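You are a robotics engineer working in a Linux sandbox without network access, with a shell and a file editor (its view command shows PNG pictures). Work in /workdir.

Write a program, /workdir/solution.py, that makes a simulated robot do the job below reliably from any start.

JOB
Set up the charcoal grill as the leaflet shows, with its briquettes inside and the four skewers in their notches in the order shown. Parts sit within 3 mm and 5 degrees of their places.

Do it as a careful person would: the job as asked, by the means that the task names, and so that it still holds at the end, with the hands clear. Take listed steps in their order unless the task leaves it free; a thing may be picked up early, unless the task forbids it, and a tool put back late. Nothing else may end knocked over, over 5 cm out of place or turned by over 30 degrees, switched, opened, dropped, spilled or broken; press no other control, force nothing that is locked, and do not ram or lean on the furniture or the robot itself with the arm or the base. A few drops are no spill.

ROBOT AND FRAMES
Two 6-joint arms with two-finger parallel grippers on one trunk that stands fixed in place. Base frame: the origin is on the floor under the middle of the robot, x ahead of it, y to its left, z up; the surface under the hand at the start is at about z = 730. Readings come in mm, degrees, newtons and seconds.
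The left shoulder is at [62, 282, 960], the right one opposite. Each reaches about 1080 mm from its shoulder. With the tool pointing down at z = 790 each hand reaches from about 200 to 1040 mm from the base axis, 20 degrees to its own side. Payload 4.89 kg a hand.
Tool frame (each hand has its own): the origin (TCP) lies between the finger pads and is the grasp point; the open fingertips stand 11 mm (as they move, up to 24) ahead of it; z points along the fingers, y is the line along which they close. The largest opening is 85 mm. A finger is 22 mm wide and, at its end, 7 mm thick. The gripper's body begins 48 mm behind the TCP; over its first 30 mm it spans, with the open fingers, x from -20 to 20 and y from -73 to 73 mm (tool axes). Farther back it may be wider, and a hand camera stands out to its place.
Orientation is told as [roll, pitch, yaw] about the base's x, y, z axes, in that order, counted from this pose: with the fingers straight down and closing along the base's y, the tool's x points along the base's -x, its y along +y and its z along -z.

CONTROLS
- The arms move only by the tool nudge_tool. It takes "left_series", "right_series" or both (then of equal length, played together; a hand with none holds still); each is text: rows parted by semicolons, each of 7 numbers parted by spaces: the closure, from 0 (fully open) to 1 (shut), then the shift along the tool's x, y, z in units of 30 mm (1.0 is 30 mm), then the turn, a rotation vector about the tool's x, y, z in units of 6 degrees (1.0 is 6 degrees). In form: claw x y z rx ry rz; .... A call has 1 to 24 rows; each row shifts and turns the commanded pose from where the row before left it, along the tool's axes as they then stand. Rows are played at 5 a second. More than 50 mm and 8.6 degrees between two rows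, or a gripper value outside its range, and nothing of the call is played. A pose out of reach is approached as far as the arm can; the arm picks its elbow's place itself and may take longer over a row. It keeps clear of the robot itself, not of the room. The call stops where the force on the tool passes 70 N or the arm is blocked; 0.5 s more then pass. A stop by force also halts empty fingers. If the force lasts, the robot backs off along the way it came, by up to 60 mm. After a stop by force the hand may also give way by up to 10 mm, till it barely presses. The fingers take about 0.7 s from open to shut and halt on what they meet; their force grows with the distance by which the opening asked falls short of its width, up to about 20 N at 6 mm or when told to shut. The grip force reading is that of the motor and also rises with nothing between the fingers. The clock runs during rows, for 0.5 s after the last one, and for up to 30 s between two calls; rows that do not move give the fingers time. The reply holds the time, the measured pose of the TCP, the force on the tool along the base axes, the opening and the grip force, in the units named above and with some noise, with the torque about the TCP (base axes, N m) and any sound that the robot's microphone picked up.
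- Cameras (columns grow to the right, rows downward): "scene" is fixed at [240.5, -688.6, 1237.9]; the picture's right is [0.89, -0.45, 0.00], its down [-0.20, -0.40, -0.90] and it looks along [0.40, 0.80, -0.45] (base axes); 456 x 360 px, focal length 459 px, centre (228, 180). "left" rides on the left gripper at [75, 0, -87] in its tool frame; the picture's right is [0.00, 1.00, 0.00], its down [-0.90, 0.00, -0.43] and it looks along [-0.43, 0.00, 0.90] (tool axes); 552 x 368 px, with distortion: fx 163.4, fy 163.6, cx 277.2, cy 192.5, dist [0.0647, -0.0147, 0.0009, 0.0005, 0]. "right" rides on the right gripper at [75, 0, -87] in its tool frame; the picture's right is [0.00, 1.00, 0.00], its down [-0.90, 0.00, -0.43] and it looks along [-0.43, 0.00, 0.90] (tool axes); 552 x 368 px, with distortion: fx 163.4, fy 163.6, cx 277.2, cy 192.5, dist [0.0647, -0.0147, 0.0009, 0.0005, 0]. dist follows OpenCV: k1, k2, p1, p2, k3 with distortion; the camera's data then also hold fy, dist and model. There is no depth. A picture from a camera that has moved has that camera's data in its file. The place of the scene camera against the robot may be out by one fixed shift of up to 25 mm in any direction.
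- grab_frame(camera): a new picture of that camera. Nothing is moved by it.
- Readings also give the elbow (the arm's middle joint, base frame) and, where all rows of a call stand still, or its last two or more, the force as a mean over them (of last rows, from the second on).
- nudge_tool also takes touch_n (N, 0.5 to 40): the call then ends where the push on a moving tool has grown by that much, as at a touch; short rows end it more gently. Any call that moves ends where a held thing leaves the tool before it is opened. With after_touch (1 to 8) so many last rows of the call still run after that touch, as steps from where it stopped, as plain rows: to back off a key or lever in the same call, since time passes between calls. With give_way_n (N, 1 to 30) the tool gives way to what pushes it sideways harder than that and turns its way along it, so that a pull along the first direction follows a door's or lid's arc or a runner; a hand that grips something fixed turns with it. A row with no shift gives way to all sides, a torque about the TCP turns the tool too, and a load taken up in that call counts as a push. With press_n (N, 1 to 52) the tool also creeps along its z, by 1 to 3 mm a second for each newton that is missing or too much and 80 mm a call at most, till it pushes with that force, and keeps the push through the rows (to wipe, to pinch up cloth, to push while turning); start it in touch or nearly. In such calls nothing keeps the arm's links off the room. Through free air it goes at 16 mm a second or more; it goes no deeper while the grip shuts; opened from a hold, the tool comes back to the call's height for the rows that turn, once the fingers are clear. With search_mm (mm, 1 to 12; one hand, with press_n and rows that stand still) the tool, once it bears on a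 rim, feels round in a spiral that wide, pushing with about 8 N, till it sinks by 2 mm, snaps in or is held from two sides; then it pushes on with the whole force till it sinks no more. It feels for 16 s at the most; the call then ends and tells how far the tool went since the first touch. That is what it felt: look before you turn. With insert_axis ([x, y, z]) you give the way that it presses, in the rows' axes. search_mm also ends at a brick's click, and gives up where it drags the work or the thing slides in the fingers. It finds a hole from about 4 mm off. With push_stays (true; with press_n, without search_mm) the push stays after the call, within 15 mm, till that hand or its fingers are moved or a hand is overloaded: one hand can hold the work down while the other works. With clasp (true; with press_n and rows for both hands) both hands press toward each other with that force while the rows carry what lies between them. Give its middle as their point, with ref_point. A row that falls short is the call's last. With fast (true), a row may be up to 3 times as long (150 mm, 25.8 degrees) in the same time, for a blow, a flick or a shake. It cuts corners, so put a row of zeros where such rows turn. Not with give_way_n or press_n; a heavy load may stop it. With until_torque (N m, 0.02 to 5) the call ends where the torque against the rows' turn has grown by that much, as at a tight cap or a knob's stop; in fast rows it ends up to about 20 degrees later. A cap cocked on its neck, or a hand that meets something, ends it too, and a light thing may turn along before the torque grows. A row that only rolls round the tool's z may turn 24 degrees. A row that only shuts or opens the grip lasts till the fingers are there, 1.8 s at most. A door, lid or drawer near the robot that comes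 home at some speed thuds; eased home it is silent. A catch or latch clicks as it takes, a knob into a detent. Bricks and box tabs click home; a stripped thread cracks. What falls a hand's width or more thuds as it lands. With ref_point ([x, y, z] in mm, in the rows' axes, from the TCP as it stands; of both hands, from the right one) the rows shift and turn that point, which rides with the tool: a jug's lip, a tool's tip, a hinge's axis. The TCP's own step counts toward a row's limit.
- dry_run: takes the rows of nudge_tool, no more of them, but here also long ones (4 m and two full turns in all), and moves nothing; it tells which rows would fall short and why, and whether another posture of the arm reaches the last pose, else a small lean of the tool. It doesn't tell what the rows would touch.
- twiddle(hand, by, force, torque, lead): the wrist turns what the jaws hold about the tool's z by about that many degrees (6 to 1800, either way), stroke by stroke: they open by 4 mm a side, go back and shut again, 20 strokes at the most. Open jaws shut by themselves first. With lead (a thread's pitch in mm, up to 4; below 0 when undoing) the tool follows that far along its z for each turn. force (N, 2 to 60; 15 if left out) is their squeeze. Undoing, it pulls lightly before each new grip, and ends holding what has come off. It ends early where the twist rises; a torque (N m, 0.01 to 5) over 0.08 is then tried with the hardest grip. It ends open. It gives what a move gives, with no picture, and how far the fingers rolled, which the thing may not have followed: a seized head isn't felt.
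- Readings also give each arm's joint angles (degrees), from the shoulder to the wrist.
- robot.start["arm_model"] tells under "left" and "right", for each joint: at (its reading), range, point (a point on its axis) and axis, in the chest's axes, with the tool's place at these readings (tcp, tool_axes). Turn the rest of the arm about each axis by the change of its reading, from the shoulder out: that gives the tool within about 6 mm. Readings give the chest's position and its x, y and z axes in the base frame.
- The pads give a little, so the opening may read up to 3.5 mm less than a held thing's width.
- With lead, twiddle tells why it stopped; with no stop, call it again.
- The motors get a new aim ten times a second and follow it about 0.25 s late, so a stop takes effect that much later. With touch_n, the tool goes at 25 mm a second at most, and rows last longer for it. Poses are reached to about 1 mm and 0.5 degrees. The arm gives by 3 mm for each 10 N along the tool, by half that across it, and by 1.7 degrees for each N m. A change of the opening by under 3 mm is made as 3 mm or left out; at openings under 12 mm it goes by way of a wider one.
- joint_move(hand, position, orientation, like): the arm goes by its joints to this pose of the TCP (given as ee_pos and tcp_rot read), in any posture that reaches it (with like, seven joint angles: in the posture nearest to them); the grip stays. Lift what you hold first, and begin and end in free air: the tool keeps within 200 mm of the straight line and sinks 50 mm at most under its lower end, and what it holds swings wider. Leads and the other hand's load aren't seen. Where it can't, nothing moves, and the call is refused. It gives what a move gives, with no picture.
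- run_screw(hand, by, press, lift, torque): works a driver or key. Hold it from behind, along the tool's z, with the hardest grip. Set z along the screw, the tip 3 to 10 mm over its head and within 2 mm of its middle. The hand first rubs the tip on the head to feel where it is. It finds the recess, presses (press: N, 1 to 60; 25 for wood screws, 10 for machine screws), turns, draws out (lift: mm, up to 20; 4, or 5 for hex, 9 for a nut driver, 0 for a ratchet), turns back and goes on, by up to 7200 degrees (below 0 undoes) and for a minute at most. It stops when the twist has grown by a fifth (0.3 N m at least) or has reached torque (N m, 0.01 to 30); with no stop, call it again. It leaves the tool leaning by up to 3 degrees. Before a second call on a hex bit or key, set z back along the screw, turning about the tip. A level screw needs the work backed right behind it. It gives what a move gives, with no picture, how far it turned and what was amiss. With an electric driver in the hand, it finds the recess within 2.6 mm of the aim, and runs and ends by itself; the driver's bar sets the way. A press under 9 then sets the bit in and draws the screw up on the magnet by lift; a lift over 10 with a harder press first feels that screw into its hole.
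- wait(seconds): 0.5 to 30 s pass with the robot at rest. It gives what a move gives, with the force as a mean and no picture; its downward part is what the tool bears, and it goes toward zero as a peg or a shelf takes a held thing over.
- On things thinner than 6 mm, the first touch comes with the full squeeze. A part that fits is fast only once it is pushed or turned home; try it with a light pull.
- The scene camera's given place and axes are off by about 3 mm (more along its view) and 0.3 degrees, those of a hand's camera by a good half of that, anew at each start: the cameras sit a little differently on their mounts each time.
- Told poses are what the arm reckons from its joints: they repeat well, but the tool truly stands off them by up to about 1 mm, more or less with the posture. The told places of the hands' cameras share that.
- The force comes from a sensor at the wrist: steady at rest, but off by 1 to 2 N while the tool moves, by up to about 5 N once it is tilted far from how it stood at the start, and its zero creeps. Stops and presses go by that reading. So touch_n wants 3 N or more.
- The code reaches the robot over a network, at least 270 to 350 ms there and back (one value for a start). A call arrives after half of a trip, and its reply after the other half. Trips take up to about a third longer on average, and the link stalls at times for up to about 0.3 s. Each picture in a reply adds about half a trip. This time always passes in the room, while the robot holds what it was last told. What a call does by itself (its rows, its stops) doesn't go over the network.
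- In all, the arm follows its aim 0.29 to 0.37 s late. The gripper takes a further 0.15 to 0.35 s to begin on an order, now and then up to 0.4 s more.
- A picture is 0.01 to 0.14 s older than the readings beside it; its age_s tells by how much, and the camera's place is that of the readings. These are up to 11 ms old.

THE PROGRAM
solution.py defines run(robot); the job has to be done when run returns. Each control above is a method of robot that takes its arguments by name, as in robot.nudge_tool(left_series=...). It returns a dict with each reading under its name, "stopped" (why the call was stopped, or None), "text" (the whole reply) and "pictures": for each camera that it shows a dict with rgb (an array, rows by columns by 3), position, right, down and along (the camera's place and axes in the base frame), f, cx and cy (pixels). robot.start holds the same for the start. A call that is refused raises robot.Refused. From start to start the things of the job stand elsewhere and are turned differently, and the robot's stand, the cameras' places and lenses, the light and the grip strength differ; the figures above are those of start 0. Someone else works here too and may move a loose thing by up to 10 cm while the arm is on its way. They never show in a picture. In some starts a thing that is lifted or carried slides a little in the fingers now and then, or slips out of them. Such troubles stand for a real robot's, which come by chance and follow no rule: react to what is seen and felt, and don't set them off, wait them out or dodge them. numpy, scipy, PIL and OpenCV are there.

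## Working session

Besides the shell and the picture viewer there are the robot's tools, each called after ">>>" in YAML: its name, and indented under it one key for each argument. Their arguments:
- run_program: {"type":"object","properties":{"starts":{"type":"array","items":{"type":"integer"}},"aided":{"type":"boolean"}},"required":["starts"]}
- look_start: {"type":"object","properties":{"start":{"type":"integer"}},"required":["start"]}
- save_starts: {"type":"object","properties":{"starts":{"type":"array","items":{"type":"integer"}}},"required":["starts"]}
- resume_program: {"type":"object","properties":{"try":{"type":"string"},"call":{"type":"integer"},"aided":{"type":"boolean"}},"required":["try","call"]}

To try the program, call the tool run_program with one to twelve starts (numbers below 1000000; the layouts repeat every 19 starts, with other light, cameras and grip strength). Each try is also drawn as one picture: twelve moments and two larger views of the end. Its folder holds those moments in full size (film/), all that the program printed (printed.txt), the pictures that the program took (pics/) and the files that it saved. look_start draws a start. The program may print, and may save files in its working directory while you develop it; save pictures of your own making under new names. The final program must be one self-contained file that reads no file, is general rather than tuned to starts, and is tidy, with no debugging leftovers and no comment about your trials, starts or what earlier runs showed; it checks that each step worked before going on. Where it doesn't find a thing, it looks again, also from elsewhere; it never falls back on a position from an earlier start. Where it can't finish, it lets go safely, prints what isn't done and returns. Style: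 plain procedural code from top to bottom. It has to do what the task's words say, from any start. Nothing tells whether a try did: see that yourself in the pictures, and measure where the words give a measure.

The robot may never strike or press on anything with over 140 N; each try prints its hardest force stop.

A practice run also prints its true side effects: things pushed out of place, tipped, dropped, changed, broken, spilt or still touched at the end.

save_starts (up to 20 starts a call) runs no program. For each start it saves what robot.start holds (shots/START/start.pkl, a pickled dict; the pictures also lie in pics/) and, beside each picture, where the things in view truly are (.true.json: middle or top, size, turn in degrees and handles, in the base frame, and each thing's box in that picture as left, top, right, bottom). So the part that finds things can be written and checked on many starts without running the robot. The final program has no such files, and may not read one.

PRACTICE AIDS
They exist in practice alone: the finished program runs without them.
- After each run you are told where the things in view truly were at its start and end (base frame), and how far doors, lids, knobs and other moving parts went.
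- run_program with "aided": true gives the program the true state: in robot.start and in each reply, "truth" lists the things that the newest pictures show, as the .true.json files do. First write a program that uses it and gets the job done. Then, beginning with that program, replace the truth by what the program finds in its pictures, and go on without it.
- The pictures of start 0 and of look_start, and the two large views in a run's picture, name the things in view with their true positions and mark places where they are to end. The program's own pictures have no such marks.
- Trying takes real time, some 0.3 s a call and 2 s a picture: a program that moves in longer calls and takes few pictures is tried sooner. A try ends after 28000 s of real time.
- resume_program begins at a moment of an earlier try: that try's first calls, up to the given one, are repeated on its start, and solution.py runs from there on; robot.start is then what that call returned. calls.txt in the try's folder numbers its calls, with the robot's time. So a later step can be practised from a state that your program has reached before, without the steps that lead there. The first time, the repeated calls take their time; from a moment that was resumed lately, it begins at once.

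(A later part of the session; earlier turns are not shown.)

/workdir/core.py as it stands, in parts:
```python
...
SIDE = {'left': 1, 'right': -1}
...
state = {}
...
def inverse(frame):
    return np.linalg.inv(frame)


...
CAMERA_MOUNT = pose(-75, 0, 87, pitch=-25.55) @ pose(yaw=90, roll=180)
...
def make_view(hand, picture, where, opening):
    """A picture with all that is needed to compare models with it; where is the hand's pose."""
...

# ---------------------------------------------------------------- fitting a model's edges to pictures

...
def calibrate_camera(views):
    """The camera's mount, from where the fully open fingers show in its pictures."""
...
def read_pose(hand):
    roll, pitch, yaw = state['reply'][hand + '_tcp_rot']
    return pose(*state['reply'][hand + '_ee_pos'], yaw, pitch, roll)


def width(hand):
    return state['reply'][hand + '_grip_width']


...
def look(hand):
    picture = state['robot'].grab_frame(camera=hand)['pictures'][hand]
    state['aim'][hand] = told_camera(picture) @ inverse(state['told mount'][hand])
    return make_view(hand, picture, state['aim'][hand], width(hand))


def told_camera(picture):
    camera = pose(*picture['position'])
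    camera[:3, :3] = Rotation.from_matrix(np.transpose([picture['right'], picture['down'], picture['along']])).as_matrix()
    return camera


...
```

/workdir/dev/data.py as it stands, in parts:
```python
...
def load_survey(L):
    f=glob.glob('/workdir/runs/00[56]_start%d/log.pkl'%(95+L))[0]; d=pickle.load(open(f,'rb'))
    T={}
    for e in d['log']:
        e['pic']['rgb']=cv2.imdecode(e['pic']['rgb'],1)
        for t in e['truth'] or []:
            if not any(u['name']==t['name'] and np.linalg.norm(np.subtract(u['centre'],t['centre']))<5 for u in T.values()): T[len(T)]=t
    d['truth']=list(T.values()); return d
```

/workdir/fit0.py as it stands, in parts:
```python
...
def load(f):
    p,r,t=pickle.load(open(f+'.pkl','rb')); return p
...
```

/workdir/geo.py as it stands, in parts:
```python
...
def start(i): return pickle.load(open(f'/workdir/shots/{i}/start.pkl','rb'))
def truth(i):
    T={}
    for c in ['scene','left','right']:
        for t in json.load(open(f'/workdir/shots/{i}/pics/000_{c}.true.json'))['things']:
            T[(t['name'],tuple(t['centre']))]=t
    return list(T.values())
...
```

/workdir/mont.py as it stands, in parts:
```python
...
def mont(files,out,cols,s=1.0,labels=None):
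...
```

```bash
cd /workdir; cut -c1-230 runs/007_start0/log.txt | head -150
```

```text
[2 2s]  look left [ 500.5  294.  1084.5   -0.    -0.     0. ] vs aim [ 0.5  0.4  0.  -0.  -0.   0. ] vs reading [ 0.1 -0.   0.2]
[4 4s]  look right [ 500.4 -153.7 1019.6    0.     0.    -0.1] vs aim [ 0.4 -0.  -0.4  0.   0.  -0.1] vs reading [ 0.4 -0.1  0.1]
[4 4s] table (np.float64(382.0), np.float64(1096.0), np.float64(-372.0), np.float64(596.0)) [array([-1.3,  1.2, -0.3, -0.1,  0.2, -0. ]), array([ 1.4,  1. , -1.2, -0.1,  0.1, -0.1])]
[7 10s]  look right [ 512.2 -193.7  920.3    0.    -0.    -0.1] vs aim [ 0.2  0.3  0.3  0.  -0.  -0.1] vs reading [ 0.3 -0.2  0.4]
[9 14s]  look right [ 661.5 -193.   919.9    0.     0.     0.4] vs aim [-0.5  1.  -0.1  0.   0.   0.4] vs reading [ 0.4 -0.   0.2]
[11 17s]  look right [ 797.  -195.3  920.8    0.1  -15.    -0.2] vs aim [ 0.2 -1.3  0.8  0.  -0.  -0.2] vs reading [ 0.3 -0.6  0.4]
[13 20s]  look right [797.    6.4 919.7   0.1 -15.   -0.2] vs aim [-0.1  0.4 -0.3  0.  -0.  -0.2] vs reading [ 0.3 -0.2  0.5]
[15 23s]  look right [662.1   5.9 919.5   0.   -0.2  -0.1] vs aim [ 0.1 -0.1 -0.5  0.  -0.2 -0.1] vs reading [0.6 0.  0.1]
[17 26s]  look right [512.    5.4 920.7  -0.1   0.3   0.4] vs aim [ 0.  -0.6  0.7 -0.1  0.3  0.4] vs reading [ 0.3  0.  -0.1]
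[20 36s]  look left [511.4 195.9 920.    0.   -0.   -0. ] vs aim [-0.6 -0.1  0.   0.  -0.  -0. ] vs reading [ 0.2 -0.1  0.6]
[22 39s]  look left [662.2 196.4 920.1  -0.   -0.    0. ] vs aim [ 0.2  0.4  0.1 -0.  -0.   0. ] vs reading [0.3 0.1 0.2]
[24 42s]  look left [796.8 195.8 919.5   0.1 -15.    0. ] vs aim [-0.3 -0.2 -0.4  0.1  0.   0. ] vs reading [ 0.4 -0.2  0.2]
[26 46s]  look left [797.  400.8 919.8   0.1 -15.   -0. ] vs aim [-0.  -0.2 -0.2  0.1  0.  -0. ] vs reading [0.  0.2 0.3]
[28 49s]  look left [662.3 401.2 920.4  -0.2  -0.1   0.1] vs aim [ 0.3  0.2  0.4 -0.2 -0.1  0.1] vs reading [ 0.6 -0.1  0.7]
[30 54s]  look left [511.7 400.9 920.5  -0.1   0.2   0.1] vs aim [-0.3 -0.1  0.5 -0.1  0.2  0.1] vs reading [ 0.1 -0.4  0.6]
[30 54s] find leaflet foot [873.8  82.6 730.3   0.1  -0.    0. ]
[30 54s] find base [573.5 101.6 730.4  -0.1   0.1  88. ]
[30 54s] find tomato [ 510.3 -231.2  758.5   -0.    -0.    12.9]
[30 54s] find shallot [ 482.6 -110.1  758.7   -0.    -0.    12.6]
[30 54s] find garlic [ 524.6 -292.5  758.3    0.    -0.    12.8]
[30 54s] find pepper [ 500.1 -169.8  758.8   -0.    -0.1   12.8]
[30 54s] find tray [ 503.2 -200.3  730.7   -0.2   -0.   -77.2]
[30 54s] find full rack [724.7 109.2 730.1  -0.2  -0.  -90. ]
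[30 54s] find grate [582.9 448.8 731.2  -0.    0.1  67.5]
[30 54s] find briquette [860.5 438.5 730.2  -0.    0.  -41.6]
[30 54s] find briquette [ 647.4 -149.1  730.3    0.    -0.    73.2]
[30 54s] find briquette [754.8 391.7 730.2   0.    0.   49.6]
[30 54s] find briquette [791.3 265.4 730.   -0.    0.  -58. ]
[30 54s] find briquette [548.1 267.3 730.5   0.   -0.   65.2]
[30 54s] find pan [434.9 302.7 729.1  -0.   -0.  -85. ]
[30 54s] find rail [ 747.6 -231.7  730.6    0.    -0.    86. ]
[30 54s] find rail None
[33 91s]  look right [ 451.  -254.4  920.     0.    -0.3   -0. ] vs aim [-1.  -0.4  0.   0.  -0.3 -0. ] vs reading [ 0.3 -0.3  0. ]
[35 94s]  look right [ 601.7 -254.2  919.5   -0.    -0.1   -0. ] vs aim [-0.3 -0.2 -0.5 -0.  -0.1 -0. ] vs reading [ 0.5 -0.2  0.1]
[37 97s]  look right [ 737.  -254.2  919.7   -0.1  -14.8   -0.1] vs aim [-0.1 -0.2 -0.3 -0.1  0.2 -0.1] vs reading [ 0.1 -0.1  0.2]
[39 101s]  look right [737.6 -53.7 919.8  -0.1 -14.8  -0.1] vs aim [ 0.5  0.3 -0.4 -0.1  0.2 -0.1] vs reading [ 0.6 -0.4  0. ]
[41 104s]  look right [602.  -54.1 919.9  -0.   -0.3  -0.1] vs aim [-0.  -0.1 -0.1 -0.  -0.3 -0.1] vs reading [ 0.1 -0.1  0.1]
[43 107s]  look right [452.2 -54.7 920.7   0.3   0.1  -0.1] vs aim [ 0.2 -0.7  0.7  0.3  0.1 -0.1] vs reading [ 0.5 -0.   0.2]
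[46 117s]  look left [450.5 136.7 919.6  -0.1  -0.   -0.4] vs aim [-1.5  0.7 -0.4 -0.1 -0.  -0.4] vs reading [0.  0.  0.6]
[48 120s]  look left [602.2 136.5 919.2   0.3  -0.2   0.1] vs aim [ 0.2  0.5 -0.8  0.3 -0.2  0.1] vs reading [ 0.1 -0.   0.4]
[50 123s]  look left [736.2 136.2 919.8  -0.2 -14.9   0.1] vs aim [-0.8  0.2 -0.  -0.2  0.1  0.1] vs reading [-0.1 -0.2  0.2]
[52 126s]  look left [737.5 340.9 920.5  -0.2 -14.9   0.1] vs aim [ 0.6 -0.1  0.4 -0.2  0.1  0.1] vs reading [ 0.  -0.2  0.1]
[54 129s]  look left [602.1 340.6 920.    0.5  -0.1  -0.1] vs aim [ 0.1 -0.4 -0.   0.5 -0.1 -0.1] vs reading [0.1 0.1 0.5]
[56 132s]  look left [452.1 340.6 919.9  -0.   -0.1  -0.1] vs aim [ 0.1 -0.4 -0.1 -0.  -0.1 -0.1] vs reading [ 0.5 -0.2  0.4]
[56 132s] find rail [ 581.2 -184.2  729.5    0.    -0.1  -77.5]
[56 132s] ==== install pan
[56 132s] plan pan [434.9 302.7 729.1  -0.   -0.  -85. ] 1 ('left', array([ 0.,  0., 11.,  0.,  0.,  0.]), 0, np.float64(2.3))
[58 140s]  look left [434.8 303.  870.   -0.3  -0.3 -84.8] vs aim [-0.3 -0.1  0.6 -0.3 -0.2  0.2] vs reading [-0.4 -0.2  0.9]
[58 140s]   judge pan d [-0.7 -3.7 -0.8  0.1  0.1 -0.1] 0.77 1.00 ERR [-3.9 -1.  -1.9] -0.1 tilt 0/0.1
[60 142s]  look left [431.1 303.3 778.3   0.1  -0.1 -84.8] vs aim [-0.3 -0.  -0.3  0.1 -0.2  0.3] vs reading [-0.1  0.2  0.5]
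[60 142s]   judge pan d [ 2.2  2.8  0.3 -0.1  0.   0.1] 0.79 0.99 ERR [-0.9 -3.  -1.6] -0.0 tilt 0/0.1
[62 144s]    call left {'touch_n': 6} [434.5, 300.5, 750.1] F [0.0, -0.2, -0.3] w 85.3 None []
[65 154s]  pick -> True
[66 154s]  look left [434.4 300.5 880.   -0.3   0.2 -85.3] vs aim [ 0.6  0.2  0.2 -0.2  0.  -0.3] vs reading [-0.4  0.2  0.5]
[66 154s]   held  pan d [-3.7  0.1 -1.2 -2.8  2.2  1. ] 0.69 w 75.9 ERR [ 0.6 -0.1 -2. ] 0.7 tilt 0/3.8
[68 158s]  look left [571.9  98.8 884.2   2.9  -2.  -93. ] vs aim [ 0.2 -0.1 -0.1  0.   0.3  0.1] vs reading [-0.3 -0.2  0.5]
[68 158s]   held  pan d [-0.2 -0.   0.2 -0.9 -0.5 -0.1] 0.72 w 75.9 ERR [ 0.4  0.8 -1.6] 1.0 tilt 4/0.9
[68 158s]   judge base d [ 0.4  1.6  0.5  0.1 -0.1  0. ] 0.84 0.68 ERR [-1.   0.1  1.1] 0.0 tilt 0/0.1
[70 160s]    call left {'touch_n': 6} [570.5, 98.7, 789.3] F [0.5, 0.8, -1.9] w 75.9 None []
[71 166s]    call left {'touch_n': 6} [570.8, 98.8, 781.1] F [0.5, 0.1, -1.0] w 75.9 None []
[72 168s]  look left [571.2  99.2 781.6   3.5  -1.7 -93. ] vs aim [-0.2  0.9  0.  -0.1 -0.1 -0. ] vs reading [-0.4  0.4  0.4]
[72 168s]   held  pan d [-0.1 -0.   0.5 -1.2  0.  -0.1] 0.74 w 75.9 ERR [ 1.   0.3 -1.7] 0.9 tilt 4/1.3
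[72 168s]   judge base d [ 0.1 -0.8  0.1  0.2  0.  -0. ] 0.81 0.56 ERR [-0.   0.2  1.2] -0.0 tilt 0/0.3
[74 170s]    call left {'touch_n': 5} [570.8, 98.3, 773.3] F [0.7, 0.3, -1.4] w 75.9 stopped in row 9 (left hand): the force on the tool changed by as much as was asked; the commanded pose now lies on the row's line, as far along 
[77 179s]  put -> True
[78 179s]  look left [569.9  99.1 873.9   4.8  -1.4 -93.3] vs aim [-0.7 -0.9  0.6 -0.  -0.2 -0.5] vs reading [-0.4  0.2  0.3]
[78 179s]   judge base d [ 0.   0.8 -0.3 -0.  -0.1  0. ] 0.76 0.74 ERR [-0.8  0.1  0.9] -0.0 tilt 0/0.3
[78 179s]   judge pan d [ 0.8 -1.9  0.5 -6.3  0.5 -0.4] 0.94 1.00 ERR [-1.9 -0.7 -0.6] -0.5 tilt 0/6.6
[78 179s] ==== install grate
[78 179s] plan grate [582.9 448.8 731.2  -0.    0.1  67.5] 1 ('left', array([ 0. ,  0. , 12.7,  0. , -8. ,  0. ]), 0, np.float64(4.1))
[81 188s]  look left [581.4 447.  869.8  -0.3  -8.1  67.7] vs aim [-0.8  0.6 -0.5 -0.2 -0.1  0.3] vs reading [ 0.  -0.6  0.9]
[81 188s]   judge grate d [ 1.   0.   0.8  0.  -0.  -0.2] 0.85 0.87 ERR [ 0.2 -0.3  1.4] 0.3 tilt 0/0.1
[83 191s]  look left [583.1 447.9 784.6  -0.2  -8.   67.2] vs aim [-0.  -0.6  0.7 -0.2 -0.1 -0. ] vs reading [-0.  -0.6  0.5]
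[83 191s]   judge grate d [-0.2 -0.  -0.2  0.  -0.   0. ] 0.87 0.86 ERR [ 0.1 -0.5  1.2] 0.3 tilt 0/0.0
[85 193s]    call left {'touch_n': 6} [582.4, 448.6, 754.3] F [-0.1, 0.3, -0.3] w 85.3 None []
[88 204s]  pick -> True
[89 204s]  look left [582.7 447.9 881.5   0.3  -8.   67.2] vs aim [-0.1 -0.2 -0.3  0.3 -0.  -0.1] vs reading [-0.1 -0.3  0.3]
[89 204s]   held  grate d [-0.2 -0.2  0.4 -0.1 -0.2  0.1] 0.83 w 74.9 ERR [0.3 0.1 0.4] 0.3 tilt 0/0.3
[91 208s]  look left [572.9 100.9 883.2   0.3  -7.9  88.1] vs aim [ 0.2 -0.9  1.  -0.  -0.1  0.3] vs reading [-0.2 -0.5  0.5]
[91 208s]   held  grate d [-0.   0.1 -0.  -0.1  0.   0. ] 0.89 w 74.9 ERR [-0.1  0.2  1.2] 0.3 tilt 0/0.1
[91 208s]   judge base d [ 1.3 -1.7  0.4 -0.4 -0.2 -0. ] 0.84 0.72 ERR [0.6 1.2 1.3] -0.0 tilt 0/0.3
[93 210s]    call left {'touch_n': 6} [572.9, 102.0, 795.2] F [0.5, 0.3, -2.9] w 74.9 None []
[94 216s]    call left {'touch_n': 6} [572.8, 102.0, 795.3] F [0.1, 0.6, -3.0] w 74.9 None []
[95 217s]  look left [573.1 102.2 796.    0.3  -7.9  87.6] vs aim [ 0.3  0.5  0.4  0.2  0.1 -0.3] vs reading [ 0.3 -0.3  0.7]
[95 217s]   held  grate d [-0.1  0.   0.1 -0.1  0.   0. ] 0.84 w 74.9 ERR [0.1 0.3 1.1] -0.3 tilt 0/0.1
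[95 217s]   judge base d [-0.2  0.5  0.2 -0.1  0.1  0.1] 0.87 0.69 ERR [0.  1.1 1.5] 0.0 tilt 0/0.3
[97 219s]    call left {'touch_n': 5} [572.8, 101.6, 786.7] F [-0.4, 0.5, -2.5] w 74.9 stopped in row 10 (left hand): the force on the tool changed by as much as was asked; the commanded pose now lies on the row's line, as far alo
[100 228s]  put -> True
[101 228s]  look left [573.3 101.2 871.4  -0.1  -8.2  88.1] vs aim [-0.3 -0.5  1.  -0.2 -0.2 -0.1] vs reading [-0.2 -0.6  0.7]
[101 228s]   judge base d [-0.1 -0.6  0.  -0.  -0.1 -0.1] 0.83 0.79 ERR [0.6 1.  1.5] -0.0 tilt 0/0.3
[101 228s]   judge grate d [-0.4  0.3  2.1  0.1  0.5  0.3] 0.87 0.81 ERR [0.4 0.7 1.4] 0.2 tilt 0/0.3
[101 228s] ==== install briquette
[101 228s] plan briquette [548.1 267.3 730.5   0.   -0.   65.2] 5 ('left', array([  0. ,   0. ,  10.8,   0. ,   0. , 180. ]), 1, np.float64(2.9))
[104 239s]  look left [ 547.8  268.6  873.5   -0.1   -0.4 -114.8] vs aim [-1.  -0.9 -0.6 -0.1 -0.4  0. ] vs reading [-0.2 -0.2  0.6]
[104 239s]   judge briquette d [ 0.1  2.3  0.1 -0.   0.   0.2] 1.00 0.96 ERR [-1.9  0.3  0.2] 0.4 tilt 0/0.0
[106 242s]  look left [ 546.8  268.5  792.2   -0.2    0.  -114.9] vs aim [-0.4  0.6  0.2 -0.2  0.  -0.2] vs reading [-0.5  0.3  0.8]
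[106 242s]   judge briquette d [ 0.2 -1.2  0.4  0.  -0.  -0.1] 0.82 0.93 ERR [-0.7 -0.1  0.7] 0.3 tilt 0/0.0
[108 244s]    call left {'touch_n': 6} [546.7, 267.3, 756.4] F [0.1, 0.7, -0.3] w 72.3 None []
[111 255s]  pick -> True
[112 255s]  look left [ 545.8  267.8  884.2    0.2    0.  -114.9] vs aim [ 0.7 -1.3 -0.6  0.3  0.  -0.1] vs reading [-0.5  0.1  0.5]
[112 255s]   held  briquette d [ 0.4 -0.1  0.4 -0.5 -0.5  1. ] 0.95 w 55.9 ERR [-0.   0.1  0.4] 1.2 tilt 0/0.9
[114 258s]  look left [576.6 165.9 884.1  -0.5  -0.6 -93. ] vs aim [-0.7  0.7 -0.9 -0.2 -0.3  0. ] vs reading [-0.5  0.1  0.3]
[114 258s]   held  briquette d [ 0.5  0.1  0.9  0.5 -0.9  0.2] 0.89 w 55.9 ERR [-0.5  0.4  1.3] 1.2 tilt 1/0.9
[114 258s]   judge base d [-0.9  1.9 -0.4  0.3  0.1  0. ] 0.69 0.76 ERR [-1.   0.3  1. ] 0.0 tilt 0/0.1
[116 260s]    call left {'touch_n': 6} [574.6, 164.6, 811.1] F [0.5, 0.2, 0.3] w 55.9 None []
[117 265s]  look left [574.7 164.8 811.9  -0.   -0.8 -93.1] vs aim [-0.4  0.5  0.9  0.   0.4  0.2] vs reading [-0.2  0.1  0.8]
[117 265s]   held  briquette d [ 1.8 -0.   2.7 -0.  -2.3 -0.2] 0.96 w 55.9 ERR [-0.3  1.6  4.8] 0.9 tilt 1/2.8
[117 265s]   judge base d [-0.1 -0.4  0.4  0.2  0.1  0.1] 0.78 0.76 ERR [-0.4  0.2  1.4] 0.1 tilt 0/0.3
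[119 267s]    call left {'touch_n': 5} [574.8, 163.1, 801.1] F [0.1, 0.3, 1.0] w 55.9 stopped in row 7 (left hand): the force on the tool changed by as much as was asked; the commanded pose now lies on the row's line, as far along
[121 271s]  look left [574.8 163.5 810.   -0.1  -3.5 -93.1] vs aim [-0.4 -0.1  0.5 -0.2 -0.1  0. ] vs reading [-0.5  0.2  0.5]
[121 271s]   held  briquette d [-2.7 -0.2 -3.5 -0.7  3.8  0.1] 1.00 w 55.9 ERR [-0.3 -0.1  0.3] 1.0 tilt 4/3.7
[121 271s]   judge base d [-0.1 -0.1  0.1  0.   0.1 -0.1] 0.73 0.76 ERR [-0.3  0.1  1.5] 0.0 tilt 0/0.3
[123 273s]    call left {'touch_n': 6} [575.1, 163.5, 811.5] F [-0.3, 0.0, -0.7] w 55.9 None []
[124 275s]  look left [575.4 163.8 812.   -1.   -0.3 -93. ] vs aim [ 0.6  0.3 -0.1  0.1 -0.4  0. ] vs reading [-0.3  0.2  0.5]
[124 275s]   held  briquette d [-0.  -0.1 -0.1 -0.4 -0.   0.3] 0.97 w 55.9 ERR [0.1 0.  0.1] 1.3 tilt 1/0.4
[124 275s]   judge base d [-0.1  0.  -0.1  0.  -0.   0. ] 0.77 0.76 ERR [-0.3  0.   1.4] 0.0 tilt 0/0.3
[126 277s]    call left {'touch_n': 8} [574.8, 164.4, 798.7] F [-0.2, 0.3, 0.3] w 55.9 stopped in row 13 (left hand): the force on the tool changed by as much as was asked; the commanded pose now lies on the row's line, as far alo
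[129 287s]  put -> True
[130 287s]  look left [574.6 164.8 875.5  -1.6   0.1 -93. ] vs aim [-0.4 -0.2  0.4 -0.1 -0.1 -0. ] vs reading [-0.4  0.3  0.4]
[130 287s]   judge base d [ 0.2  0.7 -0.2 -0.  -0.1 -0.1] 0.72 0.77 ERR [-1.   0.1  1.2] -0.0 tilt 0/0.3
[130 287s]   judge briquette d [-1.3 -0.2  2.9 -0.6  2.4 -1.5] 0.77 0.92 ERR [-0.7 -1.1  1.3] -0.5 tilt 0/2.4
[130 287s] ==== install briquette
[130 287s] plan briquette [ 647.4 -149.1  730.3    0.    -0.    73.2] 4 ('right', array([  0. ,   0. ,   7.5,   0. ,   0. , -90. ]), 0, np.float64(3.5))
[134 301s]  look right [ 647.1 -149.   878.8   -0.2    0.2  -16.9] vs aim [-0.2  0.  -1.7 -0.2  0.2 -0.1] vs reading [ 0.4 -0.4  0.2]
[134 301s]   judge briquette d [-0.5 -0.1 -0.7 -0.  -0.   0.7] 0.94 0.94 ERR [ 0.3 -1.6 -0.7] -0.2 tilt 0/0.0
[136 304s]  look right [ 646.9 -150.   794.7    0.    -0.1  -15.9] vs aim [-0.2 -0.5 -0.3  0.  -0.1  0.3] vs reading [ 0.3 -0.5 -0. ]
[136 304s]   judge briquette d [ 0.2 -0.6 -0.7  0.  -0.  -0.1] 0.92 0.93 ERR [ 0.9 -1.6 -1.5] -0.3 tilt 0/0.0
[138 305s]    call right {'touch_n': 6} [648.2, -148.9, 756.6] F [0.6, 0.1, -0.7] w 42.9 None []
[141 316s]  pick -> True
[142 316s]  look right [ 648.2 -149.8  886.1    0.1    0.3  -16.4] vs aim [ 0.3 -0.1  0.7  0.1  0.3 -0.1] vs reading [ 0.2 -0.3  0. ]
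[142 316s]   held  briquette d [-0.2 -0.4 -0.9 -0.5 -0.1  0.1] 0.80 w 26.8 ERR [ 1.3 -1.  -1.5] -0.3 tilt 0/0.3
[144 320s]  look right [570.6  40.4 885.7   0.2   0.8  -2.4] vs aim [ 0.9  0.6 -0.2  0.2 -0.  -0.3] vs reading [ 0.6 -0.5  0.1]
[144 320s]   held  briquette d [-0.   0.7  1.  -0.1 -0.2  0. ] 0.76 w 26.8 ERR [ 0.9 -0.9  0.1] -0.3 tilt 1/0.5
[144 320s]   judge base d [-0.7 -1.8 -0.9 -0.1  0.1  0. ] 0.67 0.81 ERR [ 0.7 -0.5  0.3] 0.0 tilt 0/0.2
[146 322s]    call right {'touch_n': 6} [571.9, 38.9, 811.2] F [0.3, -0.2, -0.8] w 26.8 None []
[147 327s]  look right [572.   38.9 811.6  -0.7   0.9  -2. ] vs aim [-0.2 -0.4 -0.4 -0.4  0.   0.1] vs reading [ 0.1 -0.   0.4]
[147 327s]   held  briquette d [-0.4  0.5  1.9 -0.8  0.2 -1.2] 0.72 w 26.8 ERR [-0.4 -0.9  1.9] -1.1 tilt 1/0.9
[147 327s]   judge base d [ 0.4  0.1  0.5 -0.1 -0.  -0. ] 0.67 0.75 ERR [ 0.4 -0.1  0.8] -0.0 tilt 0/0.1
[149 329s]    call right {'touch_n': 5} [572.4, 40.1, 806.4] F [0.9, 0.0, -0.6] w 26.8 stopped in row 5 (right hand): the force on the tool changed by as much as was asked; the commanded pose now lies on the row's line, as far alo
[151 333s]  look right [572.6  39.8 811.4  -0.    1.5  -1. ] vs aim [ 0.2 -0.2 -0.2 -0.  -0.   0. ] vs reading [0. 0. 0.]
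[151 333s]   held  briquette d [-0.7  6.4  6.6 -8.4  0.  -0.9] 0.55 w 26.8 ERR [-8.  -1.2  8.1] -2.0 tilt 1/8.3
[151 333s]   judge base d [ 0.1 -0.  -0.1 -0.  -0.  -0. ] 0.63 0.75 ERR [ 0.4 -0.1  0.8] -0.0 tilt 0/0.1
[153 335s]    call right {'touch_n': 6} [581.2, 40.9, 807.9] F [0.6, -0.4, -0.5] w 26.8 stopped in row 3 (right hand): the force on the tool changed by as much as was asked; the commanded pose now lies on the row's line, as far al
[154 336s]  look right [581.8  40.9 807.7   0.2   9.7  -0. ] vs aim [ 0.6 -0.  -0.1 -0.  -0.  -0. ] vs reading [ 0.6 -0.  -0.1]
[154 336s]   held  briquette d [ 0.3  4.4  3.7 -7.5  0.1 -0.5] 0.74 w 26.8 ERR [-12.7  -0.8  12.5] -2.6 tilt 9/7.6
[154 336s]   judge base d [ 0.1 -0.4 -0.  -0.1  0.   0. ] 0.71 0.69 ERR [0.8 0.  0.7] 0.0 tilt 0/0.1
[156 338s]    call right {'touch_n': 8} [588.0, 41.1, 808.1] F [0.8, -0.9, 0.9] w 26.8 stopped in row 2 (right hand): the force on the tool changed by as much as was asked; the commanded pose now lies on the row's line, as far alo
[158 342s]  look right [589.   40.8 807.7   0.7  16.9   0.9] vs aim [-1.9 -0.3  9.7  0.2 -0.4  0.1] vs reading [ 0.5 -0.3  0.2]
[158 342s]   held  briquette d [-0.4  0.6  3.6 -3.6 -0.1  0.3] 0.85 w 26.8 ERR [-12.   -1.5  17.1] -2.4 tilt 12/4.0
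[158 342s]   judge base d [-0.1 -0.1 -0.1 -0.   0.   0. ] 0.71 0.68 ERR [ 0.8 -0.   0.6] 0.0 tilt 0/0.1
```

View /workdir/runs/007_start0/film.png

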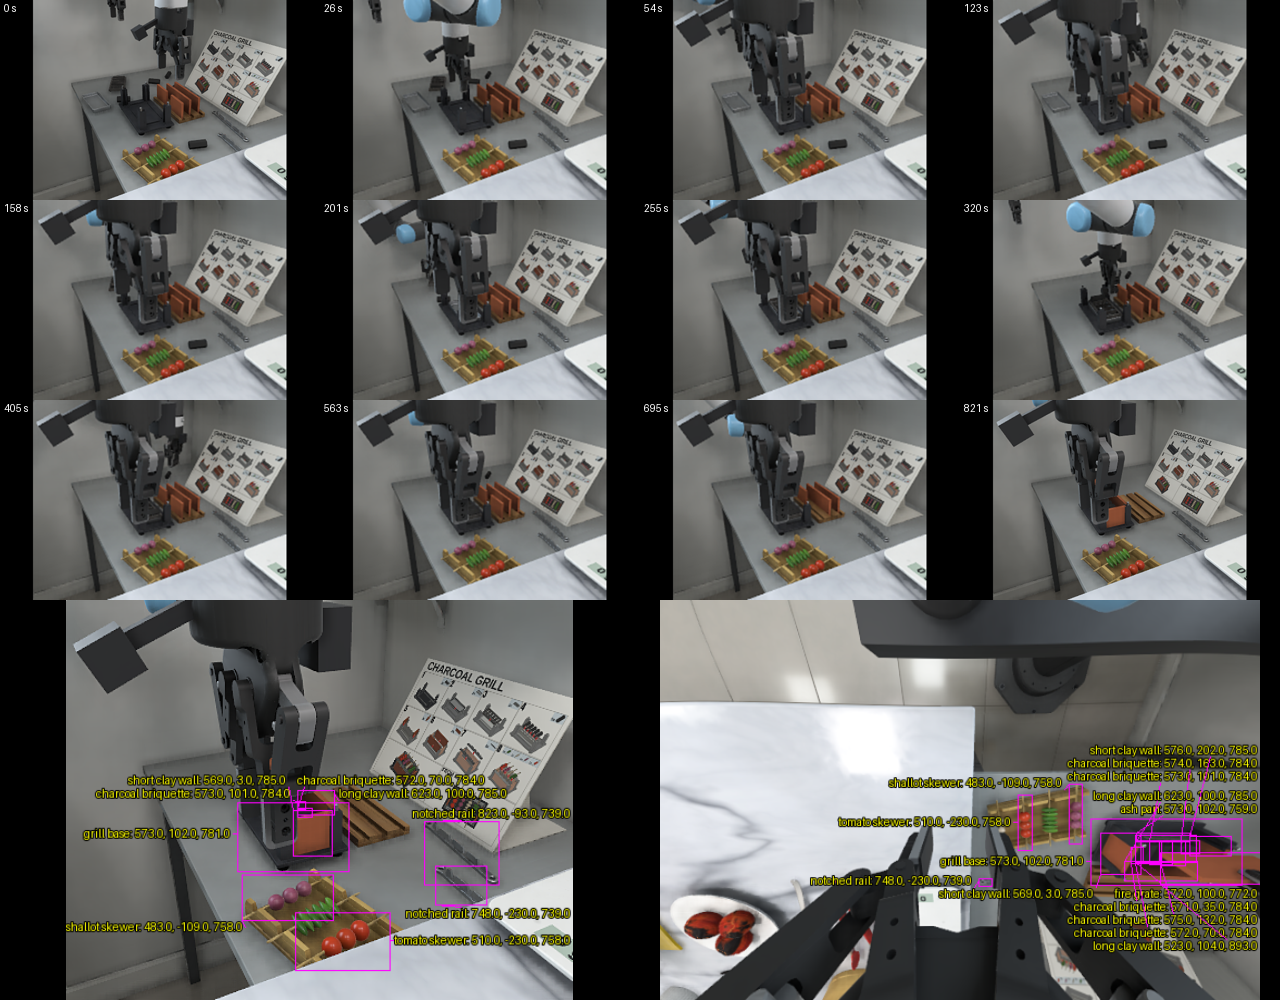

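```bash
cd /workdir && tail -n +151 runs/007_start0/log.txt | grep -v ' look ' | sed 's/stopped in row \([0-9]*\).*/STOP \1/' | cut -c1-170 | awk 'NR<22 || NR>95'; tail -1 runs/007_start0/log.txt; ls runs/007_start0 | head
```

```text
[160 344s]    call right {'touch_n': 6} [589.6, 40.5, 802.4] F [1.4, 0.5, 0.9] w 26.8 STOP 3
[161 345s]   held  briquette d [-0.7 -1.9  1.7 -3.1  0.   1.3] 0.80 w 26.8 ERR [-9.7 -2.6 17.7] -0.9 tilt 4/2.8
[161 345s]   judge base d [-0.3  0.1  0.  -0.   0.1  0.1] 0.70 0.68 ERR [ 0.6 -0.2  0.7] 0.1 tilt 0/0.2
[163 347s]    call right {'touch_n': 11} [587.1, 40.2, 802.0] F [1.5, -1.9, 0.6] w 26.8 STOP 1
[165 350s]   held  briquette d [ 0.2 -2.3  2.4 -4.5 -0.2  0.5] 0.78 w 26.8 ERR [-8.3 -2.  20. ] 0.4 tilt 4/5.1
[165 350s]   judge base d [ 0.2  0.2 -0.2  0.  -0.1  0. ] 0.67 0.65 ERR [ 0.5 -0.1  0.5] 0.1 tilt 0/0.2
[167 352s]    call right {'touch_n': 6} [587.0, 40.6, 802.3] F [1.7, -2.2, 0.5] w 26.8 STOP 3
[168 354s]   held  briquette d [-0.1 -3.5  1.6 -7.2 -0.1 -0.1] 0.82 w 26.8 ERR [-5.1 -1.7 22.1] -0.0 tilt 7/8.5
[168 354s]   judge base d [ 0.1  0.  -0.  -0.   0.1  0. ] 0.68 0.68 ERR [0.5 0.1 0.5] 0.1 tilt 0/0.3
[170 356s]    call right {'touch_n': 14} [583.2, 40.9, 804.9] F [2.1, -4.1, 0.1] w 26.8 STOP 1
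[172 360s]   held  briquette d [ 0.3 -4.6 -1.9  1.  -0.3  0.4] 0.90 w 26.8 ERR [ 2.1 -1.6 20.2] 0.7 tilt 11/2.0
[172 360s]   judge base d [ 0.   0.1 -0.1 -0.  -0.  -0.1] 0.73 0.67 ERR [0.3 0.1 0.4] 0.0 tilt 0/0.3
[174 362s]    call right {'touch_n': 6} [583.0, 40.2, 803.3] F [2.0, -2.2, 0.4] w 26.8 STOP 3
[175 363s]   held  briquette d [ 0.2  1.  -3.6  1.4 -0.1 -0.4] 0.77 w 26.8 ERR [ 1.6 -1.1 17.2] 0.3 tilt 11/1.0
[175 363s]   judge base d [ 0.  -0.1  0.2 -0.1  0.   0.1] 0.72 0.69 ERR [0.4 0.1 0.6] 0.1 tilt 0/0.3
[177 365s]    call right {'touch_n': 17} [579.0, 40.8, 801.4] F [1.7, -1.2, 0.9] w 26.8 STOP 2
[181 376s]  put -> True
[182 376s]   judge base d [-0.2  0.1 -0.7  0.1 -0.1 -0.1] 0.65 0.76 ERR [ 0.3 -0.1 -0.1] 0.1 tilt 0/0.2
[182 376s]   judge briquette d [-4.6  0.1  0.2  0.3 -0.5  0.4] 0.50 0.97 ERR [-0.1  2.6 -3.6] 0.5 tilt 11/0.4
[182 376s] ==== install briquette
[182 376s] plan briquette [791.3 265.4 730.   -0.    0.  -58. ] 3 ('left', array([ 0. ,  0. , 10.8,  0. ,  0. ,  0. ]), 0, np.float64(3.4))
[280 551s]    call left {'touch_n': 17} [574.6, 133.1, 801.7] F [-2.0, 0.9, 16.6] w 55.9 None []
[284 562s]  put -> True
[285 562s]   judge base d [-0.2 -0.   0.  -0.2  0.1  0.1] 0.81 0.77 ERR [0.3 1.1 0.9] 0.0 tilt 0/0.3
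[285 562s]   judge briquette d [-3.8 -0.7  3.5  0.6 -5.9 -0.1] 0.92 0.95 ERR [ 1.  -2.6  1.6] -0.1 tilt 0/6.2
[285 562s] ==== install briquette
[285 562s] plan briquette [860.5 438.5 730.2  -0.    0.  -41.6] 1 ('left', array([ 0. ,  0. , 13.8,  0. , 16. ,  0. ]), 0, np.float64(5.5))
[288 571s]   judge briquette d [-0.  -0.4  0.  -0.   0.   0.1] 1.00 0.99 ERR [-0.7 -0.7 -0.1] 0.6 tilt 0/0.0
[290 574s]   judge briquette d [ 0.4  0.2  0.2 -0.  -0.  -0. ] 0.98 0.99 ERR [-0.3 -0.9  0.2] 0.5 tilt 0/0.0
[292 576s]    call left {'touch_n': 6} [863.2, 435.9, 760.0] F [-0.8, 0.0, 0.0] w 72.0 None []
[295 586s]  pick -> True
[296 586s]   held  briquette d [-0.  -0.1 -0.2  0.1  1.4  0. ] 1.00 w 55.9 ERR [ 0.6 -0.9 -0.7] 0.2 tilt 1/1.6
[298 591s]   held  briquette d [-0.1 -0.   1.7 -0.  -1.4  0.1] 0.94 w 55.9 ERR [-0.5  0.6  1.2] 0.3 tilt 0/1.2
[298 591s]   judge base d [-1.4  1.6  0.2  0.3  0.2  0. ] 0.74 0.75 ERR [-1.1 -0.   1.2] 0.1 tilt 0/0.1
[300 593s]    call left {'touch_n': 6} [572.4, 97.2, 812.3] F [-0.3, 1.1, 0.7] w 55.9 None []
[301 598s]   held  briquette d [ 0.2 -0.  -0.2 -0.   0.2 -0. ] 0.96 w 55.9 ERR [-0.6 -0.5  1.8] -0.2 tilt 1/0.5
[301 598s]   judge base d [-0.2 -0.5 -0.2  0.2  0.1  0. ] 0.82 0.73 ERR [-0.4 -0.2  1. ] 0.1 tilt 0/0.3
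[303 600s]    call left {'touch_n': 5} [572.2, 96.6, 800.8] F [0.4, -0.2, 0.8] w 55.9 STOP 12
[305 606s]   held  briquette d [-0.4  0.1  0.6  0.1  0.5  0. ] 1.00 w 55.9 ERR [-0.2 -0.1  1.4] 0.3 tilt 1/0.6
[305 606s]   judge base d [-0.1 -0.1 -0.1  0.  -0.   0. ] 0.82 0.73 ERR [-0.3 -0.3  0.9] 0.1 tilt 0/0.4
[307 607s]    call left {'touch_n': 6} [572.6, 97.6, 812.4] F [-0.6, 0.4, -0.1] w 55.9 None []
[308 609s]   held  briquette d [ 0.  -0.  -0.1 -0.   0.1 -0. ] 1.00 w 55.9 ERR [-0.4  0.   2.1] 0.2 tilt 1/0.5
[308 609s]   judge base d [ 0.3  0.2  0.1  0.  -0.   0. ] 0.83 0.73 ERR [-0.5 -0.1  1. ] 0.2 tilt 0/0.4
[310 611s]    call left {'touch_n': 8} [572.2, 96.6, 800.6] F [-0.5, -0.4, 0.8] w 55.9 STOP 13
[312 616s]   held  briquette d [-0.1 -0.   0.1 -0.1 -0.1 -0. ] 0.94 w 55.9 ERR [-0.3  0.3  2.3] 0.1 tilt 0/0.7
[312 616s]   judge base d [ 0.1  0.1  0.1  0.  -0.  -0. ] 0.84 0.73 ERR [-0.6 -0.   1. ] 0.1 tilt 0/0.4
[314 618s]    call left {'touch_n': 6} [573.0, 97.2, 812.2] F [-1.1, 0.2, -0.5] w 55.9 None []
[315 620s]   held  briquette d [ 0. -0. -0. -0.  0.  0.] 0.97 w 55.9 ERR [-0.1 -0.   2.2] 0.1 tilt 1/0.4
[315 620s]   judge base d [ 0.1 -0.2  0.1 -0.   0.   0. ] 0.82 0.73 ERR [-0.4  0.1  1.1] 0.2 tilt 0/0.4
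[317 622s]    call left {'touch_n': 11} [572.5, 96.4, 800.5] F [-0.7, 0.6, 1.0] w 55.9 STOP 13
[319 627s]   held  briquette d [-0.1  0.   0.2  0.1 -0.2  0. ] 0.97 w 55.9 ERR [-0.  -0.3  2.5] 0.1 tilt 0/0.3
[319 627s]   judge base d [-0.1 -0.  -0.1  0.  -0.1 -0. ] 0.84 0.74 ERR [-0.3 -0.1  1.1] 0.1 tilt 0/0.4
[321 629s]    call left {'touch_n': 6} [572.1, 97.6, 812.5] F [0.0, 0.7, -0.6] w 55.9 None []
[322 631s]   held  briquette d [ 0.1 -0.  -0.3 -0.1  0.2 -0. ] 0.94 w 55.9 ERR [0.1 0.1 2. ] 0.1 tilt 0/0.4
[322 631s]   judge base d [ 0.1 -0.  -0.2  0.  -0.   0. ] 0.83 0.73 ERR [-0.3 -0.1  0.9] 0.2 tilt 0/0.4
[324 633s]    call left {'touch_n': 14} [572.7, 96.6, 800.7] F [-0.3, 0.3, 1.8] w 55.9 STOP 13
[326 638s]   held  briquette d [-0.1  0.   0.4  0.  -0.4  0. ] 0.99 w 55.9 ERR [-0.4  0.1  2.7] 0.1 tilt 0/0.4
[326 638s]   judge base d [ 0.3 -0.1  0.1 -0.   0.  -0. ] 0.83 0.72 ERR [-0.2  0.2  1. ] 0.1 tilt 0/0.4
[328 640s]    call left {'touch_n': 6} [572.0, 97.0, 811.3] F [-0.3, 0.7, -1.2] w 55.9 None []
[329 642s]   held  briquette d [ 0.  -0.  -0.1 -0.1  0.1 -0. ] 0.97 w 55.9 ERR [-0.8  0.8  2.4] 0.1 tilt 0/0.5
[329 642s]   judge base d [-0.1  0.1 -0.1  0.   0.  -0. ] 0.84 0.74 ERR [-0.4  0.2  1. ] 0.1 tilt 0/0.4
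[331 644s]    call left {'touch_n': 17} [572.6, 96.5, 800.5] F [-3.9, 0.4, 12.6] w 55.9 None []
[335 656s]  put -> True
[336 656s]   judge base d [-0.1  0.5 -0.  -0.   0.1 -0.1] 0.72 0.76 ERR [-0.9  0.1  0.9] 0.1 tilt 0/0.4
[336 656s]   judge briquette d [-2.8 -0.9  4.7  0.3 -1.8 -0. ] 0.90 0.87 ERR [-1.7  4.4  2.8] 0.1 tilt 0/1.8
[336 656s] ==== install short wall
[336 656s] plan short wall [684.8  49.1 738.2  -0.2  -0.  -90. ] 2 ('left', array([ 0.,  0., 54.,  0.,  0.,  0.]), 1, np.float64(2.8))
[338 658s]   judge short wall d [-0.  -1.3 -0.1 -0.   0.1  0.5] 0.97 0.89 ERR [-1.4 -0.8  0.1] 0.5 tilt 0/0.3
[340 661s]   judge short wall d [-0.  -0.  -0.5 -0.1  0.1  0.5] 0.99 0.90 ERR [-1.3 -0.9 -0.4] 1.0 tilt 0/0.4
[342 662s]    call left {'touch_n': 6} [684.0, 48.3, 811.7] F [-0.3, 0.7, -0.8] w 25.5 None []
[345 673s]  pick -> True
[346 673s]   held  short wall d [ 0.1  0.2 -0.8  0.2 -0.4 -0. ] 1.00 w 9.9 ERR [ 0.1 -1.  -1.4] -0.4 tilt 0/0.4
[348 678s]   held  short wall d [-0.3 -0.2  0.3 -0.1 -0.1  0.1] 1.00 w 9.9 ERR [ 1.1  0.4 -0.7] 0.5 tilt 1/0.1
[348 678s]   judge base d [-0.4 -1.3 -0.2 -0.1  0.  -0.1] 0.78 0.75 ERR [ 0.3 -0.3  0.7] 0.0 tilt 0/0.3
[350 680s]    call left {'touch_n': 6} [578.4, 201.5, 899.3] F [0.8, 0.0, -0.5] w 9.9 None []
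[351 684s]   held  short wall d [ 0.  -0.1  0.1 -0.1 -0.1 -0. ] 1.00 w 9.9 ERR [ 0.7 -0.5 -1.1] -0.1 tilt 1/0.1
[351 684s]   judge base d [-0.  -0.3  0.2 -0.1 -0.1 -0. ] 0.81 0.72 ERR [ 0.5 -0.4  0.9] -0.0 tilt 0/0.2
[353 686s]    call left {'touch_n': 5} [577.5, 201.9, 825.5] F [0.3, -0.1, -1.2] w 9.9 None []
[354 691s]    call left {'touch_n': 5} [577.6, 201.8, 824.3] F [0.3, -0.3, 0.7] w 9.9 STOP 4
[357 699s]  put -> True
[358 699s]   judge base d [ 0.1  0.1  0.1 -0.1 -0.1  0.1] 0.72 0.68 ERR [ 0.3 -0.3  1.1] 0.1 tilt 0/0.1
[358 699s]   judge short wall d [-0.5 -0.3 -0.1  0.   0.4 -0.4] 1.00 0.94 ERR [ 0.3 -0.6 -0.8] -0.2 tilt 0/0.4
[358 699s] ==== install short wall
[358 699s] plan short wall [684.7 169.1 738.2  -0.2  -0.  -90. ] 1 ('left', array([  0.,   0.,  54.,   0.,   0., 180.]), 0, np.float64(2.8))
[360 705s]   judge short wall d [-1.2  0.1 -0.2 -0.1  0.1 -0.4] 0.96 0.91 ERR [-0.   0.3  0. ] -0.4 tilt 0/0.3
[362 707s]   judge short wall d [-0.1 -0.  -0.2 -0.1  0.1  0.1] 0.98 0.91 ERR [ 0.   0.4 -0.1] -0.3 tilt 0/0.4
[364 708s]    call left {'touch_n': 6} [684.7, 169.9, 811.8] F [0.0, 0.6, 0.4] w 26.5 None []
[367 720s]  pick -> True
[368 720s]   held  short wall d [-0.8  1.   0.1  0.7  0.2 -0. ] 1.00 w 9.9 ERR [-0.   1.   0.1] -0.4 tilt 0/0.5
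[370 724s]   held  short wall d [-0.2 -0.2 -0.3 -0.1  0.1  0. ] 1.00 w 9.9 ERR [ 1.2 -0.2 -0.6] -0.4 tilt 0/0.5
[370 724s]   judge base d [-0.1 -0.1 -0.  -0.1  0.1 -0.1] 0.78 0.82 ERR [ 0.3 -0.2  1. ] -0.0 tilt 0/0.1
[372 726s]    call left {'touch_n': 6} [568.6, 1.9, 899.6] F [0.6, 0.8, -0.4] w 9.9 None []
[373 730s]   held  short wall d [ 0.  -0.2  0.1 -0.1 -0.   0. ] 0.98 w 9.9 ERR [ 0.3 -0.2 -0.9] 0.1 tilt 0/0.1
[373 730s]   judge base d [ 0.2  0.1  0.1 -0.1  0.1 -0. ] 0.79 0.79 ERR [ 0.2 -0.   1.1] -0.0 tilt 0/0.2
[375 732s]    call left {'touch_n': 5} [568.6, 2.7, 825.7] F [0.2, -2.2, 0.0] w 9.9 None []
[376 737s]    call left {'touch_n': 5} [569.0, 2.8, 823.8] F [-0.3, -0.8, 0.0] w 9.9 STOP 4
[379 745s]  put -> True
[380 745s]   judge base d [ 0.   0.   0.2  0.1 -0.   0.1] 0.78 0.74 ERR [0.2 0.  1.3] 0.1 tilt 0/0.1
[380 745s]   judge short wall d [ 0.1 -0.2 -0.5  0.1 -0.3 -0.3] 1.00 0.93 ERR [ 0.9 -0.8 -0.9] -0.3 tilt 0/0.4
[380 745s] ==== install long wall
[380 745s] plan long wall [724.8 109.2 738.1  -0.2  -0.  -90. ] 2 ('left', array([ 0.,  0., 54.,  0.,  0.,  0.]), 0, np.float64(2.7))
[382 750s]   judge long wall d [-0.1 -0.8 -0.9  0.   0.  -0.1] 0.98 0.89 ERR [-0.9 -0.8 -0.8] -0.1 tilt 0/0.2
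[384 753s]   judge long wall d [ 0.   0.1 -0.  -0.  -0.1  0.2] 0.94 0.92 ERR [-0.8 -0.7 -0.9] 0.1 tilt 0/0.2
[386 754s]    call left {'touch_n': 6} [724.5, 108.8, 811.2] F [0.2, -0.5, 0.1] w 26.5 None []
[389 765s]  pick -> True
[390 765s]   held  long wall d [ 0.1  0.   1.   0.  -0.4 -0. ] 0.99 w 9.9 ERR [-0.5 -0.5  0.3] 0.0 tilt 0/0.4
[392 768s]   held  long wall d [-0.9  0.1 -1.9 -0.   0.7  0.1] 0.93 w 9.9 ERR [-0.5  0.1 -1.3] 0.1 tilt 0/0.3
[392 768s]   judge base d [-0.2  1.4  0.9  0.  -0.1 -0.2] 0.83 0.54 ERR [-1.1 -0.2  2.2] -0.1 tilt 0/0.0
[394 770s]    call left {'touch_n': 6} [621.8, 99.5, 901.4] F [0.4, -0.4, -2.0] w 9.9 None []
[395 773s]   held  long wall d [-1.4 -0.  -1.4  0.  -0.7  0.1] 0.99 w 9.9 ERR [-0.8  1.9 -2.7] -0.3 tilt 1/0.7
[395 773s]   judge base d [-0.  -0.1 -0.2  0.1  0.1  0.1] 0.84 0.51 ERR [-0.9 -0.1  2.1] -0.1 tilt 0/0.2
[397 775s]    call left {'touch_n': 5} [622.1, 97.5, 892.1] F [-0.3, 0.5, -2.5] w 9.9 STOP 10
[399 779s]   held  long wall d [ 3.7  0.   0.9  0.  -1.9 -0.2] 0.98 w 9.9 ERR [-0.2  0.  -2.1] -0.2 tilt 1/2.3
[399 779s]   judge base d [ 0.2 -0.  -0.1 -0.   0.   0.1] 0.85 0.52 ERR [-0.9  0.1  2. ] 0.0 tilt 0/0.2
[401 781s]    call left {'touch_n': 6} [621.9, 98.8, 901.1] F [0.2, 1.0, -1.9] w 9.9 None []
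[402 783s]   held  long wall d [-1.6  0.1 -1.5 -0.1  1.4  0.1] 0.99 w 9.9 ERR [ 0.2  0.5 -3.5] 0.4 tilt 1/1.5
[402 783s]   judge base d [ 0.1  0.  -0.3  0.  -0.1  0. ] 0.87 0.54 ERR [-0.9  0.1  1.7] 0.0 tilt 0/0.2
[404 785s]    call left {'touch_n': 8} [622.3, 98.3, 828.5] F [0.3, -0.2, -1.7] w 9.9 None []
[405 790s]    call left {'touch_n': 8} [622.2, 98.7, 824.6] F [2.2, -0.3, -2.1] w 9.9 None []
[408 798s]  put -> True
[409 798s]   judge base d [-0.2  0.  -0.3  0.1  0.  -0. ] 0.72 0.54 ERR [-0.8 -0.1  1.4] 0.0 tilt 0/0.3
[409 798s]   judge long wall d [ 0.9 -0.4 -1.6  0.2 -0.4 -0. ] 1.00 0.91 ERR [-1.4 -0.4 -2.2] 0.0 tilt 0/0.5
[409 798s] ==== install long wall
[409 798s] plan long wall [764.8 109.2 737.9  -0.2  -0.  -90. ] 1 ('left', array([ 0.,  0., 54.,  0.,  0.,  0.]), 0, np.float64(2.8))
[411 802s]   judge long wall d [-0.  -0.8 -1.   0.   0.   0.2] 0.94 0.94 ERR [-0.9 -0.8 -1.1] 0.2 tilt 0/0.2
[413 804s]   judge long wall d [-0.2 -0.2  0.7 -0.  -0.   0.1] 1.00 0.88 ERR [-1.1 -0.6 -0.4] 0.3 tilt 0/0.2
[415 806s]    call left {'touch_n': 6} [763.7, 109.1, 811.9] F [-0.5, 0.7, 0.4] w 25.5 None []
[418 817s]  pick -> True
[419 817s]   held  long wall d [ 0.1 -0.  -1.4  0.1 -0.5 -0. ] 0.99 w 9.9 ERR [-0.3 -0.2 -1.6] 0.3 tilt 0/0.7
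[421 820s]   held  long wall d [-3.9 -0.1 -3.9  0.3  3.3 -0.3] 0.96 w 9.9 ERR [-1.4  1.4 -5.8] -0.3 tilt 1/3.3
[421 820s]   judge base d [ 0.3  0.7 -0.3  0.1 -0.1  0. ] 0.84 0.27 ERR [-1.5  0.1  1.1] 0.1 tilt 0/0.4
[421 820s] real time 1033 cpu 53
[421 820s] real time 1033 cpu 53
calls.txt
film
film.png
log.pkl
log.txt
pics
printed.txt
solution.py
```

```bash
cd /workdir && cat > dev/rl.py <<'EOF'
"""Run-log access: views by call number (1-based as in log.txt), with truth."""
from dev.lab import *
import pickle
def unpack(r):
    r=dict(r); r['pictures']={k:dict(p,rgb=cv2.imdecode(p['rgb'],1)) for k,p in r['pictures'].items()}; return r
class Run:
    def __init__(s,name):
        s.dir=glob.glob('/workdir/runs/%s'%name)[0]; d=pickle.load(open(s.dir+'/log.pkl','rb')); s.log=d['log']; s.start=unpack(d['start']); s.d=d
        state.update(reply=s.start,mount={h:CAMERA_MOUNT for h in SIDE},white={})
        s.told={h:inverse(read_pose(h))@told_camera(s.start['pictures'][h]) for h in SIDE}
        s.looks=[k+1 for k,e in enumerate(s.log) if e[0]=='grab_frame']
        s.mount=dict(state['mount']); s.white={}
        for h in SIDE:
            k=[k for k in s.looks if s.log[k-1][1]['camera']==h][0]
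            state['reply']=s.start; V=[make_view(h,s.start['pictures'][h],read_pose(h),85),s.view(k)]
            s.mount[h],_=calibrate_camera(V); s.white[h]=np.mean([v['table'][1:] for v in V],0)
        state.update(mount=s.mount,white=s.white)
    def reply(s,k):
        while k>0 and s.log[k-1][0]=='grab_frame': k-=1
        return s.log[k-1][2] if k else s.start
    def view(s,k):
        state.update(mount=s.mount,white=s.white)
        m,kw,r=s.log[k-1]; h=kw['camera']; p=unpack(r)['pictures'][h]
        v=make_view(h,p,told_camera(p)@inverse(s.told[h]),s.reply(k)[h+'_grip_width']); v['truth']=r.get('truth'); v['k']=k; v['rgb']=p['rgb']; v['w']=s.reply(k)[h+'_grip_width']; return v
def bright(v,g=0.6,s=1):
    im=(255*(v['rgb'][...,::-1]/255.)**g).astype(np.uint8)
    return cv2.resize(im,None,fx=s,fy=s,interpolation=cv2.INTER_CUBIC) if s!=1 else im
EOF
cat > t.py <<'EOF'
from dev.rl import *
R=Run('007_start0')
ks=[58,60,66,72,78,95,117,147,351]
mont([bright(R.view(k)) for k in ks],'tmp/a.png',3,1.0,ks)
print(R.view(66)['truth'][:3])
print(R.log[73][2]['text'])
EOF
python t.py
```

```text
[{'name': 'grill base', 'centre': [573.0, 102.0, 781.0], 'size': [236.0, 136.0, 103.0], 'yaw': -92.0, 'tilt': 0, 'foot_top_z': [730.0, 833.0]}, {'name': 'ash pan', 'centre': [434.0, 304.0, 868.0], 'size': [160.0, 76.0, 18.0], 'yaw': 95.0, 'tilt': 0, 'foot_top_z': [859.0, 877.0]}, {'name': 'fire grate', 'centre': [583.0, 450.0, 740.0], 'size': [159.0, 75.0, 20.0], 'yaw': 67.0, 'tilt': 0, 'foot_top_z': [730.0, 750.0]}]
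time_s: 172.6
left_ee_pos: [570.8, 98.3, 773.3]
left_tcp_rot: [4.8, -1.3, -92.7]
left_force: [0.7, 0.3, -1.4]
left_ft_torque: [-0.03, -0.03, 0.06]
left_grip_width: 75.9
left_grasp_force: 19.7
left_joint angles: [19.4, 32.8, 0.0, 109.8, 147.5, 90.1, -73.2]
left_elbow: [275.0, 336.9, 1316.9]
right_ee_pos: [345.9, -399.1, 1080.3]
right_tcp_rot: [0.0, 0.4, -0.1]
right_force: [0.7, 0.1, -0.7]
right_ft_torque: [-0.01, 0.11, 0.01]
right_grip_width: 85.3
right_grasp_force: 0.0
right_joint angles: [-23.6, -33.9, 0.0, 122.4, 88.2, 90.2, -23.5]
right_elbow: [-154.0, -319.0, 1313.2]
left joints allow a turn about the tool's z of: [100.0, -240.0]
chest position: [0.1, 0.1, 960.1]
chest axes: [[1.0, 0.0, -0.0001], [0.0, 1.0, 0.0], [0.0001, 0.0, 1.0]]
stopped in row 9 (left hand): the force on the tool changed by as much as was asked; the commanded pose now lies on the row's line, as far along as the tool got
```

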